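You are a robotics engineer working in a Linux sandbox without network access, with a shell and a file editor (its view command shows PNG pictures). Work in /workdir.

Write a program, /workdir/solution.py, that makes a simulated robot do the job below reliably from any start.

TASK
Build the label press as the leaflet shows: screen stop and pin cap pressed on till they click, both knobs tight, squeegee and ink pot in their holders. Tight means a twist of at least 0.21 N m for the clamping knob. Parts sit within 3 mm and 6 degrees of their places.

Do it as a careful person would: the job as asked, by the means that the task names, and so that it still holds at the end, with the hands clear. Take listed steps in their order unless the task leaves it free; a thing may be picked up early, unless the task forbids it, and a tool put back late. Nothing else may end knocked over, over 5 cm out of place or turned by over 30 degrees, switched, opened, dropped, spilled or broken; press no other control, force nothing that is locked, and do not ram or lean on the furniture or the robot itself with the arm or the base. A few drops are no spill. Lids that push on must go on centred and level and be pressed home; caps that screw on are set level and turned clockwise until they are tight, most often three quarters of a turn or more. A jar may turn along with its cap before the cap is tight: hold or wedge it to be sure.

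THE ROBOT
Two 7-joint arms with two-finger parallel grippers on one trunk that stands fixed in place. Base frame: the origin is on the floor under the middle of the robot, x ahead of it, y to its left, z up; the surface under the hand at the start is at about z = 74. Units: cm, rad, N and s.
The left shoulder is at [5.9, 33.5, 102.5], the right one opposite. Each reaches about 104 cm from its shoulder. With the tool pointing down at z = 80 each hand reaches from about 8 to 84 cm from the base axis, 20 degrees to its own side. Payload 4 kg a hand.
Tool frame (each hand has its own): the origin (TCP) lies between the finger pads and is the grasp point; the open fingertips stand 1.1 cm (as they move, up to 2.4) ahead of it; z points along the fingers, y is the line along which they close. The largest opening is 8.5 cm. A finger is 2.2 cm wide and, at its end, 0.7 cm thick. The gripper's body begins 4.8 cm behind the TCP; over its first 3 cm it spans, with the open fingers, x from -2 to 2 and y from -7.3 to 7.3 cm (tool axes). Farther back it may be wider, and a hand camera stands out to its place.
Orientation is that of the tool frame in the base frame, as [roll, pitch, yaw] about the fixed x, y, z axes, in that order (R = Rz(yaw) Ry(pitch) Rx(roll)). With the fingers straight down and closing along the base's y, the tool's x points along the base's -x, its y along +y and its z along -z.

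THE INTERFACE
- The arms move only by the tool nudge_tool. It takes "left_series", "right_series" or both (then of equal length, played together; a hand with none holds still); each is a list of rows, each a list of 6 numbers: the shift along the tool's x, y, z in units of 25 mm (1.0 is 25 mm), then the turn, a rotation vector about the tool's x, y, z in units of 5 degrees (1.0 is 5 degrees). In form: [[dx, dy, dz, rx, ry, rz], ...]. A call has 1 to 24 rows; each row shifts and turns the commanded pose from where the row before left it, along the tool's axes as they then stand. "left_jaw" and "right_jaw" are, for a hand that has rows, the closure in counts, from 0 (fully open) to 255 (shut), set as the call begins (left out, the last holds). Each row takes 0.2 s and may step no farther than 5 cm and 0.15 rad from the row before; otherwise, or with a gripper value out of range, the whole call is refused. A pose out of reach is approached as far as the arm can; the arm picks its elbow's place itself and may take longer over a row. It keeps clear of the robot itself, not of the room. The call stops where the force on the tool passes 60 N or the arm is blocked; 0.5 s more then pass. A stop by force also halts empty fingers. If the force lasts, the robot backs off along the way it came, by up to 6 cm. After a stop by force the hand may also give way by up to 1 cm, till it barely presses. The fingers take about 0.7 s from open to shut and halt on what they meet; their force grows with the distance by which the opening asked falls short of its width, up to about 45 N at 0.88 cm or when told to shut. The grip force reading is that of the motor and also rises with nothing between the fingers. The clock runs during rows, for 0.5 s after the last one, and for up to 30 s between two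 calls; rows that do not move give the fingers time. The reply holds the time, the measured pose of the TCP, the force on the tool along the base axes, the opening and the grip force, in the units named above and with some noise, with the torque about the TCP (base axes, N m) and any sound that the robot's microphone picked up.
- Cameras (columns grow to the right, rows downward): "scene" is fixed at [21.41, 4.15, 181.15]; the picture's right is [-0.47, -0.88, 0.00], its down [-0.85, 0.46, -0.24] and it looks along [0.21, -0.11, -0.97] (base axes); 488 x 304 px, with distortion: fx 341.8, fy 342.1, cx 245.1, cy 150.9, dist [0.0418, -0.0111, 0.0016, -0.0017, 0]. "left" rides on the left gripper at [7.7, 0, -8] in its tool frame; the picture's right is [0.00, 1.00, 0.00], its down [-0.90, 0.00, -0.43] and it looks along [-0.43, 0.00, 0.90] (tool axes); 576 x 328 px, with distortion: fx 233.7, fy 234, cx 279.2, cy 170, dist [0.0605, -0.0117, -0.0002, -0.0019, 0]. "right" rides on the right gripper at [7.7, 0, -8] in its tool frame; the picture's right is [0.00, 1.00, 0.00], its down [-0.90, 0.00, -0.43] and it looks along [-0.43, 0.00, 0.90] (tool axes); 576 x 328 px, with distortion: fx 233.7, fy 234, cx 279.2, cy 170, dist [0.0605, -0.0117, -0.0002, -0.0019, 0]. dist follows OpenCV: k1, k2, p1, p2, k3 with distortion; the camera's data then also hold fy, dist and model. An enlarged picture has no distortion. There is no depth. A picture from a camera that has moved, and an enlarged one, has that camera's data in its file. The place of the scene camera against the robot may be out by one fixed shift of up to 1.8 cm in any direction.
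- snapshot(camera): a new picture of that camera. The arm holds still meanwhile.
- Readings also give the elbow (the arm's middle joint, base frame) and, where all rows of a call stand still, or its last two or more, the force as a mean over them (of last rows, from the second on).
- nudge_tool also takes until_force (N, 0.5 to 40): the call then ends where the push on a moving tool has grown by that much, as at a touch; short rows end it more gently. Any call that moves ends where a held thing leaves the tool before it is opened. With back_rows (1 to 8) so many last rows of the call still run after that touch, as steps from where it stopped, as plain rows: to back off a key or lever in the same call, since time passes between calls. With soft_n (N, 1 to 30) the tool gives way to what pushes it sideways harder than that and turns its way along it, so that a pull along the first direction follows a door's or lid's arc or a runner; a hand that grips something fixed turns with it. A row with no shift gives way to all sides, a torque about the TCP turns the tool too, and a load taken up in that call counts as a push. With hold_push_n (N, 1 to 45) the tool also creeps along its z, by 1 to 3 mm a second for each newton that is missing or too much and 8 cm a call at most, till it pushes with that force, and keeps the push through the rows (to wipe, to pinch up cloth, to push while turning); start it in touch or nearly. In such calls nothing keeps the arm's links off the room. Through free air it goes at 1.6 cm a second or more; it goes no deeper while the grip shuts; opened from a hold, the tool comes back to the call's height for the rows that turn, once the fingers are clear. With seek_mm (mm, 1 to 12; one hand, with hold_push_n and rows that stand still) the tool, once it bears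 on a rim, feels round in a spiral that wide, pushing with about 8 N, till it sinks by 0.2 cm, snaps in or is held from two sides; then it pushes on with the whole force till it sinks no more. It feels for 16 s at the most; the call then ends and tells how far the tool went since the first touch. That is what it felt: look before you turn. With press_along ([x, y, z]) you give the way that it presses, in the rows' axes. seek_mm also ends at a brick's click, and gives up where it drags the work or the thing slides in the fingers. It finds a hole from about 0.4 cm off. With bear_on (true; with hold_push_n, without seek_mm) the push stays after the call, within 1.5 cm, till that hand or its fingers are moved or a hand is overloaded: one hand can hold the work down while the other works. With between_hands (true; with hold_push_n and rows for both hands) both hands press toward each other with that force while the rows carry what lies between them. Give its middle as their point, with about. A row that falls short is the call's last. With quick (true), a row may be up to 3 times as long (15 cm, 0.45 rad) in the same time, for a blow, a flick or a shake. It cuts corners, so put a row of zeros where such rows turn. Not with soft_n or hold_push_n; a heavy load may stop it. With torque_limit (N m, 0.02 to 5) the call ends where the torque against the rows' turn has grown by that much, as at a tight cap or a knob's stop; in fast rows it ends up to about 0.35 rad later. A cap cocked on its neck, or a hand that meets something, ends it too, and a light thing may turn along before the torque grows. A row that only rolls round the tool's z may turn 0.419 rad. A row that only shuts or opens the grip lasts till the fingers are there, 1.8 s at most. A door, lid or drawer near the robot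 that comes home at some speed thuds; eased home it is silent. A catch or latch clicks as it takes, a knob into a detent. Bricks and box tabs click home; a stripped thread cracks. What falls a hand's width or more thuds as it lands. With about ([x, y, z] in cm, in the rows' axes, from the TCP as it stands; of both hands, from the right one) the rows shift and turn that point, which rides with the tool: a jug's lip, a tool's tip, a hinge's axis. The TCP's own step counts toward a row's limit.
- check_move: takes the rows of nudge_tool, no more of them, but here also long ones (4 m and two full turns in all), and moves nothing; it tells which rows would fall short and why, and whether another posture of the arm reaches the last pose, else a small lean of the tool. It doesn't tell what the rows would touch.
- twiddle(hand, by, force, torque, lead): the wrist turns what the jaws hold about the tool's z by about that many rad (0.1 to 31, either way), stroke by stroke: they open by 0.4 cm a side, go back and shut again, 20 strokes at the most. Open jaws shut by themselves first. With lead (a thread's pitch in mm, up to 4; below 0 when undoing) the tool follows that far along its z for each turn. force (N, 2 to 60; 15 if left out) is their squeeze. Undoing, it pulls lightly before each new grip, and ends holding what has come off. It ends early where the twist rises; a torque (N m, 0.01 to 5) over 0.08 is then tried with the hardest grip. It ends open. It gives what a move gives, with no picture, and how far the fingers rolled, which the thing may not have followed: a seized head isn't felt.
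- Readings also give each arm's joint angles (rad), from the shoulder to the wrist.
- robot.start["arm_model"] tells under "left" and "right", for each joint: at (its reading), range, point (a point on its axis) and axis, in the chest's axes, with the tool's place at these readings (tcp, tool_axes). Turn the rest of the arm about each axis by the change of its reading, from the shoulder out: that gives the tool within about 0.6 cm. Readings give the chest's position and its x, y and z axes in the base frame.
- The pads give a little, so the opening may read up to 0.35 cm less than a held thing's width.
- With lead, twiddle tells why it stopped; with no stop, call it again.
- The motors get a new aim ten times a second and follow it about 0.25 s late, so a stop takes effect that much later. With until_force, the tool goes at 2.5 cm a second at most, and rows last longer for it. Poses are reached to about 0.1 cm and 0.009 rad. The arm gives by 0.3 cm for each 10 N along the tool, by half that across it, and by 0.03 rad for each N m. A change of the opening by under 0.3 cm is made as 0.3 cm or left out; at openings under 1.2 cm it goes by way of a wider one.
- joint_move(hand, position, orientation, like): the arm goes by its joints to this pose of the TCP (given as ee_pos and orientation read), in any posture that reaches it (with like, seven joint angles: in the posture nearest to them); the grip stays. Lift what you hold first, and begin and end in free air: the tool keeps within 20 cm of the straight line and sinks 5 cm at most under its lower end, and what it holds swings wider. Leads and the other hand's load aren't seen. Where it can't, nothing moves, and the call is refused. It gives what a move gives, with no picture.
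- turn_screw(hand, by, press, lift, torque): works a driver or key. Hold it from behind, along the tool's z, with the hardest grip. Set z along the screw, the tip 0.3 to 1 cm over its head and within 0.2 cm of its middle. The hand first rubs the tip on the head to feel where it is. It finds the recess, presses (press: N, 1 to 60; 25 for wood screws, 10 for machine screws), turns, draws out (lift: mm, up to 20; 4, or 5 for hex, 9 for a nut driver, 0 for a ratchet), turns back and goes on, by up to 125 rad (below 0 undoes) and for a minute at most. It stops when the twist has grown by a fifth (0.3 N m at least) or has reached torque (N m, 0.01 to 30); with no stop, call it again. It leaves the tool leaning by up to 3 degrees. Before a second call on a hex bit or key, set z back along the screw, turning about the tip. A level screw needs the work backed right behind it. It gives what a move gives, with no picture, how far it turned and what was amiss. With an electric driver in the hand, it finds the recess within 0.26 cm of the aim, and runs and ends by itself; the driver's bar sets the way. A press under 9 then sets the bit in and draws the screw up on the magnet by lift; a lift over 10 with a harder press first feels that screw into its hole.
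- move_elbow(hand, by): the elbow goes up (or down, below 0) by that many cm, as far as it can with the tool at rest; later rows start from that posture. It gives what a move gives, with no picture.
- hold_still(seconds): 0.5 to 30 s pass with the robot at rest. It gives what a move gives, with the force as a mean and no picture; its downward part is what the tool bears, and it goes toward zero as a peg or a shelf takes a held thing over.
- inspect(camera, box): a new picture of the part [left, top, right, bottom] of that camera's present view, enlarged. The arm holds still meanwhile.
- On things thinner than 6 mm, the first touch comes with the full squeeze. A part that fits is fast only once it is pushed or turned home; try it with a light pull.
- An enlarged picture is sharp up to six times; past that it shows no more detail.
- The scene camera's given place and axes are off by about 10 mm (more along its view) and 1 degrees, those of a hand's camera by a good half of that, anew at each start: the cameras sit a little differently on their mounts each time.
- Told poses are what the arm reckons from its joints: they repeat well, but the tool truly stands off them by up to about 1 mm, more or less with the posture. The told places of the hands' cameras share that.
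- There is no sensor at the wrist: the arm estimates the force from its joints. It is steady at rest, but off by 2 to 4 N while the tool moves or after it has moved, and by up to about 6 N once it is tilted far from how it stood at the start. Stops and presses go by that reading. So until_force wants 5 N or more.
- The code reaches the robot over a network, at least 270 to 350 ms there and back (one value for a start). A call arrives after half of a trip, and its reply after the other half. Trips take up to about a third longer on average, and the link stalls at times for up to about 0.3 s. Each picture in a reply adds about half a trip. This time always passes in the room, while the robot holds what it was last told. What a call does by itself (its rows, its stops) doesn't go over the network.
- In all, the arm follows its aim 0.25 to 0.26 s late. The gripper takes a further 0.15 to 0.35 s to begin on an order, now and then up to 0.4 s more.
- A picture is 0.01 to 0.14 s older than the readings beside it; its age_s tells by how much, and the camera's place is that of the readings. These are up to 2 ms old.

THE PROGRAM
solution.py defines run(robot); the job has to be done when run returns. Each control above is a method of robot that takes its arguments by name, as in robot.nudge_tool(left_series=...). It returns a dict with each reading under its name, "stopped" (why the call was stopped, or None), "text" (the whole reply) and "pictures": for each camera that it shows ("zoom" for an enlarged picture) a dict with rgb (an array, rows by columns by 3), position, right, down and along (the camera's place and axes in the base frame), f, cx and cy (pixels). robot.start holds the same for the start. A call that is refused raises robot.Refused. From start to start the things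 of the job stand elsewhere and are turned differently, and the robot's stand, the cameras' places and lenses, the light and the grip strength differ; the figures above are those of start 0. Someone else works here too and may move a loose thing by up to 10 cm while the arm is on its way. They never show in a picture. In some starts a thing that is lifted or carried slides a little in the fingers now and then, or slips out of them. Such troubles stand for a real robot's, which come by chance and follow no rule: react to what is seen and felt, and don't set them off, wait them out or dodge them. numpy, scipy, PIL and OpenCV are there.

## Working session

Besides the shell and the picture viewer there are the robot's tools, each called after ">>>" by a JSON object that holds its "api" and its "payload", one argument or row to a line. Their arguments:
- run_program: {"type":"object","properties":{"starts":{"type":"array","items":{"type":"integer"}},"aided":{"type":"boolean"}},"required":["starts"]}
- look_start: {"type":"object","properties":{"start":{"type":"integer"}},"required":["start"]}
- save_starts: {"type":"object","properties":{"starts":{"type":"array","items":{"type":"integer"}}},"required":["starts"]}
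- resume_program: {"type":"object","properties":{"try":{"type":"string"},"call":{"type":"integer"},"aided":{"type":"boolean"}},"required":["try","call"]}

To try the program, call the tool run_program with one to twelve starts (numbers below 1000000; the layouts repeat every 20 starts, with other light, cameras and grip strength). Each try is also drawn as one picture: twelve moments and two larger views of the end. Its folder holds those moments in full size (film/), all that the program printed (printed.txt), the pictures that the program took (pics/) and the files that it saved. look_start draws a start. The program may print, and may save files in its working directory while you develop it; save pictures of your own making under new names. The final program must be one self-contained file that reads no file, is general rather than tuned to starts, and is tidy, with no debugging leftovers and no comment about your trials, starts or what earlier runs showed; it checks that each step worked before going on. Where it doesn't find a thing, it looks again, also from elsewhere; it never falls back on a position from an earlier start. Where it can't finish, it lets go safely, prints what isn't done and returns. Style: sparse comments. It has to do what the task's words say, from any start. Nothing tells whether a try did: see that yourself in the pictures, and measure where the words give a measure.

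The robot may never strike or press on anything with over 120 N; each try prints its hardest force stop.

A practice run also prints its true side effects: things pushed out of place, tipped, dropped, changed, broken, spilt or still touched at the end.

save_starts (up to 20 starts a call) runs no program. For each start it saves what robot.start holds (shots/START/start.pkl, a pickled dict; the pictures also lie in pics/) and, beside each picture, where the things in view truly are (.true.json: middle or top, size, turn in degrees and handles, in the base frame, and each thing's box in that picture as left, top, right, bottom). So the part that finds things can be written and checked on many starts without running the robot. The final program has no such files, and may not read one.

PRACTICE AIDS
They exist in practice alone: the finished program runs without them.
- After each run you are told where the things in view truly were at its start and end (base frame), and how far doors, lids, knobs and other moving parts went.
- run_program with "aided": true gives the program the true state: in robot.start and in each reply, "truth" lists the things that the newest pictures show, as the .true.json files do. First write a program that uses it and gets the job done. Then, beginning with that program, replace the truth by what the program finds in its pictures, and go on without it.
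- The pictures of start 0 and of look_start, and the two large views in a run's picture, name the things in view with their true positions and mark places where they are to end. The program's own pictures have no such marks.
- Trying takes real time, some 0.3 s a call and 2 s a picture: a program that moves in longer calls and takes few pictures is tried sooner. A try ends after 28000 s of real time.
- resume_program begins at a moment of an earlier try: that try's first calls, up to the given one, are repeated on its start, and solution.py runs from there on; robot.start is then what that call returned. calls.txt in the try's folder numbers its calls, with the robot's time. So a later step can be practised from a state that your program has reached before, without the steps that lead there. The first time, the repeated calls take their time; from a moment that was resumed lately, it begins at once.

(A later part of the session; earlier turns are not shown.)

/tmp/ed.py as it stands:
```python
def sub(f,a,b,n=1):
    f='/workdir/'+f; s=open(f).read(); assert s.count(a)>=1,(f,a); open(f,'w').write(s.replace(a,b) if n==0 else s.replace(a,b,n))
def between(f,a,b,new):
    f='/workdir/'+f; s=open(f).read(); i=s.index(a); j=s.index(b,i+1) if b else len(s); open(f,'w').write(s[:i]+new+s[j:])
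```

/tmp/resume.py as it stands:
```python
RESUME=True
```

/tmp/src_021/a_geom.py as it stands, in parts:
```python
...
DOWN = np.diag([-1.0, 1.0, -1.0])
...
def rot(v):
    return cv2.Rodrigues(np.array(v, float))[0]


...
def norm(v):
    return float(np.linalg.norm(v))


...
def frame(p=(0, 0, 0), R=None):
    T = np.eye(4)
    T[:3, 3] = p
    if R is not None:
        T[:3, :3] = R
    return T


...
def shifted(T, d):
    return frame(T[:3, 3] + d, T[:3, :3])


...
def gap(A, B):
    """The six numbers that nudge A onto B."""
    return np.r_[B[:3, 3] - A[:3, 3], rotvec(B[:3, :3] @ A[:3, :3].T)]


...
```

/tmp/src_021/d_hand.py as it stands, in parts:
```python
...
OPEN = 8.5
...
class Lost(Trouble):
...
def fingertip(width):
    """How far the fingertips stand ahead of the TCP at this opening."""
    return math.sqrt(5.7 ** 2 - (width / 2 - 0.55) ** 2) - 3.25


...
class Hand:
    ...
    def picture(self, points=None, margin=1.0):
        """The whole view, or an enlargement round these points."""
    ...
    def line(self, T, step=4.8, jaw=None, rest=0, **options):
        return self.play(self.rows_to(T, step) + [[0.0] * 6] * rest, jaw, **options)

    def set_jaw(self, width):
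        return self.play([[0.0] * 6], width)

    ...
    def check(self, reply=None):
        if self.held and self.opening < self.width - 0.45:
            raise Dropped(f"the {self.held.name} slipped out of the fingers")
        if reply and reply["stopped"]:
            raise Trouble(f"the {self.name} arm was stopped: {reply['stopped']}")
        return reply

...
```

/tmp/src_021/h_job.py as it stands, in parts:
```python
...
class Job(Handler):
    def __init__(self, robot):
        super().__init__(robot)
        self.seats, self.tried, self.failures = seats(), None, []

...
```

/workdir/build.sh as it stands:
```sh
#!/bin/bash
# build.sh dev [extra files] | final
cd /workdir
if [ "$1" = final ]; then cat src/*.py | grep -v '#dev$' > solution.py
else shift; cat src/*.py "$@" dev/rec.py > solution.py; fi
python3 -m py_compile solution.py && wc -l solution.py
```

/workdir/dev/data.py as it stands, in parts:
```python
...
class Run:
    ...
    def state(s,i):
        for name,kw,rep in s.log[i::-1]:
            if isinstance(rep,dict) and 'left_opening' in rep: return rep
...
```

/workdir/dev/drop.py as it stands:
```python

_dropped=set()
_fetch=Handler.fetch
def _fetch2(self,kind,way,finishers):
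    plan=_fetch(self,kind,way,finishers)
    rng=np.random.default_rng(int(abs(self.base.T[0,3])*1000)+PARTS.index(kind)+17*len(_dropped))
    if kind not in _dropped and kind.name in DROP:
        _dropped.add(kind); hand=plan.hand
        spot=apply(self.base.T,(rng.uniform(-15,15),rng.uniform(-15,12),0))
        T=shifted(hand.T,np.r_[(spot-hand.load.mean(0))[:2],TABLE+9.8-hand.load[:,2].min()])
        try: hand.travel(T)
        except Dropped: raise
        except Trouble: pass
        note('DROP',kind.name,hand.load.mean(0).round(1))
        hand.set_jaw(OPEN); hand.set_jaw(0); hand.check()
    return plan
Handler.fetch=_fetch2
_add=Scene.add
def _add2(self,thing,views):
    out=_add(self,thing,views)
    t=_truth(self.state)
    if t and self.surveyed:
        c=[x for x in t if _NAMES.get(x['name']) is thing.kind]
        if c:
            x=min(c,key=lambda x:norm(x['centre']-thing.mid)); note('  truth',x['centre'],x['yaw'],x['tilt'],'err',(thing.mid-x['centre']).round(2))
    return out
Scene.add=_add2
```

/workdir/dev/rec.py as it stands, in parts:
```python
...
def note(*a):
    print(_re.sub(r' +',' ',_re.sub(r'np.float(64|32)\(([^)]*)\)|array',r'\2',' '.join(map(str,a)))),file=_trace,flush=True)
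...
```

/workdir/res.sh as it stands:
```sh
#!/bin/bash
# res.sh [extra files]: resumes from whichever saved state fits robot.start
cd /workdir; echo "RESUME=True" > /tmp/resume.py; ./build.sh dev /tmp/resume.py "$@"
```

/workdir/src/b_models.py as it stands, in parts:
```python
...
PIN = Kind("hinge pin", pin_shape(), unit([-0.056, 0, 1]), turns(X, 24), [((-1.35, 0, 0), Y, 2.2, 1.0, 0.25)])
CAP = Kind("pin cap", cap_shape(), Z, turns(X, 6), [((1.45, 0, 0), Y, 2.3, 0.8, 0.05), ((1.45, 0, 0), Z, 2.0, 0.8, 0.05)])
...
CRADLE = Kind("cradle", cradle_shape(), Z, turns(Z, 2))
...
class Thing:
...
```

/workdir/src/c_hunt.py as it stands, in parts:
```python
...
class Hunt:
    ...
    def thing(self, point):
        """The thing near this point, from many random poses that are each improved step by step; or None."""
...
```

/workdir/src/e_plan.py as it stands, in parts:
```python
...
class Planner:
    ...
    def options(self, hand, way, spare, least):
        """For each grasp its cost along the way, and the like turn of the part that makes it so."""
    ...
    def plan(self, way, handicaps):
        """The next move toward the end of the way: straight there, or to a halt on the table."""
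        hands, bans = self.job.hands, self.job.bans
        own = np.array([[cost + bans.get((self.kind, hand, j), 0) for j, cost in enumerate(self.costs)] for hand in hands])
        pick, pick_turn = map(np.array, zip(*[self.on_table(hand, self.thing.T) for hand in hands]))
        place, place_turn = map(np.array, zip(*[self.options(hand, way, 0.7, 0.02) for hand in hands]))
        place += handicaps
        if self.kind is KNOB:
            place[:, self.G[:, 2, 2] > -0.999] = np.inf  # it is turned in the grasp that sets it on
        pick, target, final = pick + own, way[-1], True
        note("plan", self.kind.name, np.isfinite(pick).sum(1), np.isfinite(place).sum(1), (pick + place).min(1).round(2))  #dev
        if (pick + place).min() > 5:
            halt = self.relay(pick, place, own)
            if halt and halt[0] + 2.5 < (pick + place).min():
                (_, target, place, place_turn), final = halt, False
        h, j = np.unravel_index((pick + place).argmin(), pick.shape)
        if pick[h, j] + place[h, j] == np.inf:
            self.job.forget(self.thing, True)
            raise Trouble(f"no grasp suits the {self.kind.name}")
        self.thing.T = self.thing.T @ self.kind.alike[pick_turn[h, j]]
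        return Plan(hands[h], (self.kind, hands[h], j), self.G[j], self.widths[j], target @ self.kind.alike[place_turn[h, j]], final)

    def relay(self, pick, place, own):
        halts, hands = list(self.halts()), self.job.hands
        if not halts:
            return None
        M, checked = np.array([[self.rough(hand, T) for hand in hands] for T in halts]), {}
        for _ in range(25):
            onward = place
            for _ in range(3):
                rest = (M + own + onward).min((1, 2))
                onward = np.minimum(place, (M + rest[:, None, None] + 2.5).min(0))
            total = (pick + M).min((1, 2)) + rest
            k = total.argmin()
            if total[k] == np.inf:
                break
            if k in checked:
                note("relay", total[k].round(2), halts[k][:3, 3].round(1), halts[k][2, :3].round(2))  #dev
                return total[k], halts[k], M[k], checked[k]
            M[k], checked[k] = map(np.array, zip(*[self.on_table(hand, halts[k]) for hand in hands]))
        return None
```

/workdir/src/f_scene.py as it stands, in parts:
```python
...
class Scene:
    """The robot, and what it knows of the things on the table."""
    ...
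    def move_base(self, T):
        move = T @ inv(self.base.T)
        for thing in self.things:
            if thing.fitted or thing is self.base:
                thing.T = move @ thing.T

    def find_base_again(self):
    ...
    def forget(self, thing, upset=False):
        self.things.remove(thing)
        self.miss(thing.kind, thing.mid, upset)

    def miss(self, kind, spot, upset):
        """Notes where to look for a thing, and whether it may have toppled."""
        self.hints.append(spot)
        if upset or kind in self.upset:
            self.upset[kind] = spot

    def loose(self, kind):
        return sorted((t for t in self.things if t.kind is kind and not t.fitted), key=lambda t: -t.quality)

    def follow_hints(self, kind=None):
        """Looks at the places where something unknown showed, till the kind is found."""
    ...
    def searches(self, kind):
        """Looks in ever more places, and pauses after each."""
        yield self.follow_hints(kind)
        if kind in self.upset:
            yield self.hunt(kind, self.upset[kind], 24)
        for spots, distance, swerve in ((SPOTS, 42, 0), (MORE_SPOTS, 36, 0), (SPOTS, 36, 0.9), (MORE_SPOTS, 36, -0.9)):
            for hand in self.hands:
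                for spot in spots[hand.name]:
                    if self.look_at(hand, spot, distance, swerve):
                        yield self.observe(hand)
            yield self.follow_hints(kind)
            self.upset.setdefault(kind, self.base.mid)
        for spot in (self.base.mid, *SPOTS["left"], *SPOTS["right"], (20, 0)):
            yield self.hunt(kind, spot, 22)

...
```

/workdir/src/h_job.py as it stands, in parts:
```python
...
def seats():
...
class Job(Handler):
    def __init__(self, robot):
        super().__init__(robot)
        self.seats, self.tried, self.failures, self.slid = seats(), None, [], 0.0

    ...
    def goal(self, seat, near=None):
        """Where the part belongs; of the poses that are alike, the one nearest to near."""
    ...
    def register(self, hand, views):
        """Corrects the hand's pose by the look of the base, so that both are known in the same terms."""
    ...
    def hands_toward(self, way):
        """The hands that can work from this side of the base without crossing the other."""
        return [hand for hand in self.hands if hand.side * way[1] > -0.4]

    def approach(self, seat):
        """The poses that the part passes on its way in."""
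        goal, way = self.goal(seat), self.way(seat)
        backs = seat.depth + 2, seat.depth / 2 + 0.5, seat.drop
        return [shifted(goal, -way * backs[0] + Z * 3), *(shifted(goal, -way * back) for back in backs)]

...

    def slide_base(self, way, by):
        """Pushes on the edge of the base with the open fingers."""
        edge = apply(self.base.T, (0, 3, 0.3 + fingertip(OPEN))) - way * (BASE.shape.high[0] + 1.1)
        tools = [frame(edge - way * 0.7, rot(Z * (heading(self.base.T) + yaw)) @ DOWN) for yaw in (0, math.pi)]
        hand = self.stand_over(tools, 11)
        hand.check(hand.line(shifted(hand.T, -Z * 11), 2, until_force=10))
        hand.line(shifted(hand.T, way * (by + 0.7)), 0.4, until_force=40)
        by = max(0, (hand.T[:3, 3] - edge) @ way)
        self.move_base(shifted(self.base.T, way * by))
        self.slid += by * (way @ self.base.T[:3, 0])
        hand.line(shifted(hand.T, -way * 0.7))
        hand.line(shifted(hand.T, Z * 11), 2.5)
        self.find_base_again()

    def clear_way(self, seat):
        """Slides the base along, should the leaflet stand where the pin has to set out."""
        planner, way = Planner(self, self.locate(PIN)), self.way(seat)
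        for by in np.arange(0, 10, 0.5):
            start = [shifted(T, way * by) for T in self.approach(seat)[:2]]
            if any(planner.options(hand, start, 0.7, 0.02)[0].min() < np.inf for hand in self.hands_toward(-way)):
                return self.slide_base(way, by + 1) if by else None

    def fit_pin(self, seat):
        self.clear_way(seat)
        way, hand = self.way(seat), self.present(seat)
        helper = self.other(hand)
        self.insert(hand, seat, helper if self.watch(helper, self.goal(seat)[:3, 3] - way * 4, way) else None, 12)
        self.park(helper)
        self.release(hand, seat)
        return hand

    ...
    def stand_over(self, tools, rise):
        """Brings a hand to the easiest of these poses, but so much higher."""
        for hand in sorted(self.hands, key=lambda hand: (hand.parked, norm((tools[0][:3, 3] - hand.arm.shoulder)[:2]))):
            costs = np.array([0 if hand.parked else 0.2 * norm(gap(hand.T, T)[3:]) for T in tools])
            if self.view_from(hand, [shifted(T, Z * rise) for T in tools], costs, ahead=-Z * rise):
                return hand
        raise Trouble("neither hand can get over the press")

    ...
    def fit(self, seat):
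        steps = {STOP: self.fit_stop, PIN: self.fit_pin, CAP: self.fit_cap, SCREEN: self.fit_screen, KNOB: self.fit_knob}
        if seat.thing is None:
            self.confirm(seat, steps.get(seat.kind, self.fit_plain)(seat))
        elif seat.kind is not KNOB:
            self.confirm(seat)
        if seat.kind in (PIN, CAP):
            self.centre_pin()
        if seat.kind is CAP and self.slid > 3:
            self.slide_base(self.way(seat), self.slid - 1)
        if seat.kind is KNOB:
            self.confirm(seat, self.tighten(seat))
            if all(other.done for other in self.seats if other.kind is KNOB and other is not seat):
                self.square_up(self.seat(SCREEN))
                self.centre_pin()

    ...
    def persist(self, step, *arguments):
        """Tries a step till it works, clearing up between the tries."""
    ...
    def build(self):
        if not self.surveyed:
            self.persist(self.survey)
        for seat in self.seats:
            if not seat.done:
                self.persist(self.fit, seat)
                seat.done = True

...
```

```bash
cd /workdir; ./tr.sh 024_start134 190 | grep -A9 "fingers missed" | grep -v "^ #" | cut -c1-150; cat > /tmp/p4.py <<'EOF'
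exec(open('/tmp/ed.py').read())
f='src/h_job.py'
between(f,'    def slide_base(self, way, by):','    def fit_pin(self, seat):','''    def slide_base(self, way, by):
        """Takes the base by its pillar and slides it along."""
        tools = [self.base.T @ frame((0, 6.4, 3.2 + fingertip(6)), rot(Z * yaw) @ DOWN) for yaw in (math.pi / 2, -math.pi / 2)]
        hand = self.stand_over(tools, 8)
        tool = min(tools, key=lambda T: norm(gap(T, hand.T)[3:]))
        self.register(hand, [hand.picture()])
        hand.check(hand.line(tool, 1.5, until_force=9))
        hand.set_jaw(0)
        hand.line(shifted(tool, way * by), 0.4, until_force=40)
        hand.set_jaw(OPEN)
        self.move_base(shifted(self.base.T, way * (gap(tool, hand.T)[:3] @ way)))
        hand.line(shifted(hand.T, Z * 8), 2)
        self.find_base_again()

    def clear_way(self):
        """Slides the bare base along, should the leaflet stand where the pin has to set out."""
        seat = self.seat(PIN)
        planner, way = Planner(self, Thing(PIN, self.goal(seat))), self.way(seat)
        start = [shifted(T, -way * 0.4) for T in self.approach(seat)[:2]]
        for _ in range(3):
            free = (by for by in np.arange(0, 9, 0.5) for hand in self.hands_toward(-way)
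                    if planner.options(hand, [shifted(T, way * by) for T in start], 0.7, 0.02)[0].min() < np.inf)
            by = next(free, 0)
            note("clear way", by)  #dev
            if by:
                self.slide_base(way, by + 0.7)
                start = [shifted(T, -way * 0.4) for T in self.approach(seat)[:2]]

''')
sub(f,'''        start = [shifted(T, -way * 0.4) for T in self.approach(seat)[:2]]
        for _ in range(3):
            free = (by for by in np.arange(0, 9, 0.5) for hand in self.hands_toward(-way)
                    if planner.options(hand, [shifted(T, way * by) for T in start], 0.7, 0.02)[0].min() < np.inf)
            by = next(free, 0)
            note("clear way", by)  #dev
            if by:
                self.slide_base(way, by + 0.7)
                start = [shifted(T, -way * 0.4) for T in self.approach(seat)[:2]]
''','''        for _ in range(3):
            start = self.approach(seat)[:2]
            by = next((by for by in np.arange(0, 9, 0.5) for hand in self.hands_toward(-way)
                       if planner.options(hand, [shifted(T, way * (by - 0.4)) for T in start], 0.7, 0.02)[0].min() < np.inf), 0)
            note("clear way", by)  #dev
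            if not by:
                return
            self.slide_base(way, by + 0.7)
''')
sub(f,'''        self.clear_way(seat)
''','')
sub(f,'''        if seat.kind is CAP and self.slid > 3:
            self.slide_base(self.way(seat), self.slid - 1)
''','')
sub(f,"self.seats, self.tried, self.failures, self.slid = seats(), None, [], 0.0","self.seats, self.tried, self.failures = seats(), None, []")
sub(f,'''            self.persist(self.survey)
''','''            self.persist(self.survey)
            self.persist(self.clear_way)
''')
f='src/e_plan.py'
sub(f,'''            self.job.forget(self.thing, True)
''','''            if place.min() < np.inf:
                self.job.forget(self.thing, True)
''')
f='src/f_scene.py'
sub(f,'''        self.things.remove(thing)
        self.miss(thing.kind, thing.mid, upset)
''','''        self.things = [t for t in self.things if t is not thing and not (thing.cradled and t.kind is CRADLE)]
        self.miss(thing.kind, thing.mid, upset)
''')
sub(f,'''        yield self.follow_hints(kind)
        if kind in self.upset:
''','''        yield self.follow_hints(kind)
        for cradle in self.loose(CRADLE) if kind is PIN else ():
            self.forget(cradle)
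            yield self.follow_hints(kind)
        if kind in self.upset:
''')
EOF
python3 /tmp/p4.py; grep -n "doubtful" src/*.py | cut -c1-170
```

```text
PRINT the fingers missed the screen stop
CHECKPOINT 170
hint [ 57.5 -12.3 74.9]
found screen stop [58.17 -5.99 74.89] 54 [ 1. 0. -0.] 1.22
 truth [58.2, -6.0, 74.9] 144.0 90 err [-0.03 0.01 -0.01]
plan screen stop [54 44] [72 72] [1.43 inf]
src/b_models.py:191:        self.fitted, self.cradled, self.doubtful, self.quality = False, False, False, 0.0
src/c_hunt.py:184:                    best.quality, best.doubtful = colour + fit.support, kind in upset
src/f_scene.py:321:                if not thing.doubtful:
src/f_scene.py:325:                self.things[-1].doubtful = False
```

```bash
cd /workdir; cat > /tmp/p5.py <<'EOF'
exec(open('/tmp/ed.py').read())
f='dev/drop.py'
sub(f,"def _fetch2(self,kind,way,finishers):\n    plan=_fetch(self,kind,way,finishers)","""_LAY=[(50,-18),(37,-20),(49,-23),(55,-18),(44,-19),(34,-29),(38,-26),(42,-18),(36,-22),(38,-21),(39,-28),(46,-19),(45,-16),(48,-20),(40,-21),(40,-22),(42,-21),(41,-13),(44,-21),(38,-17)]
_lay=[]
def _fetch2(self,kind,way,finishers):
    plan=_fetch(self,kind,way,finishers)
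    if not _lay: _lay.append(int(np.linalg.norm(np.array(_LAY)-_home[0][:2],axis=1).argmin()) if _home else 0)
    drops=DROP.get(_lay[0],()) if isinstance(DROP,dict) else DROP""")
sub(f,"kind.name in DROP:","kind.name in drops:")
open(f,'a').write('''_home=[]
_cw=Job.clear_way
def _cw2(self):
    _home.append(self.base.mid); return _cw(self)
Job.clear_way=_cw2
_hunt=Scene.hunt
def _hunt2(self,kind,spot,reach):
    if self.state['t']>3000: raise Lost('dev time limit: '+kind.name)
    return _hunt(self,kind,spot,reach)
Scene.hunt=_hunt2
''')
EOF
python3 /tmp/p5.py; cat > /tmp/d1.py <<'EOF'
DROP={0:("screen stop","pin cap"),1:("platen post","clamp bar"),2:("platen","knob"),3:("hinge block","ink pot"),4:("press head","squeegee"),5:("hinge pin","knob"),6:("screen","screen stop"),7:("pin cap","platen"),8:("clamp bar","hinge block"),9:("knob","press head"),10:("ink pot","hinge pin")}
EOF
./res.sh /tmp/d1.py dev/drop.py
```

```text
2677 solution.py
```

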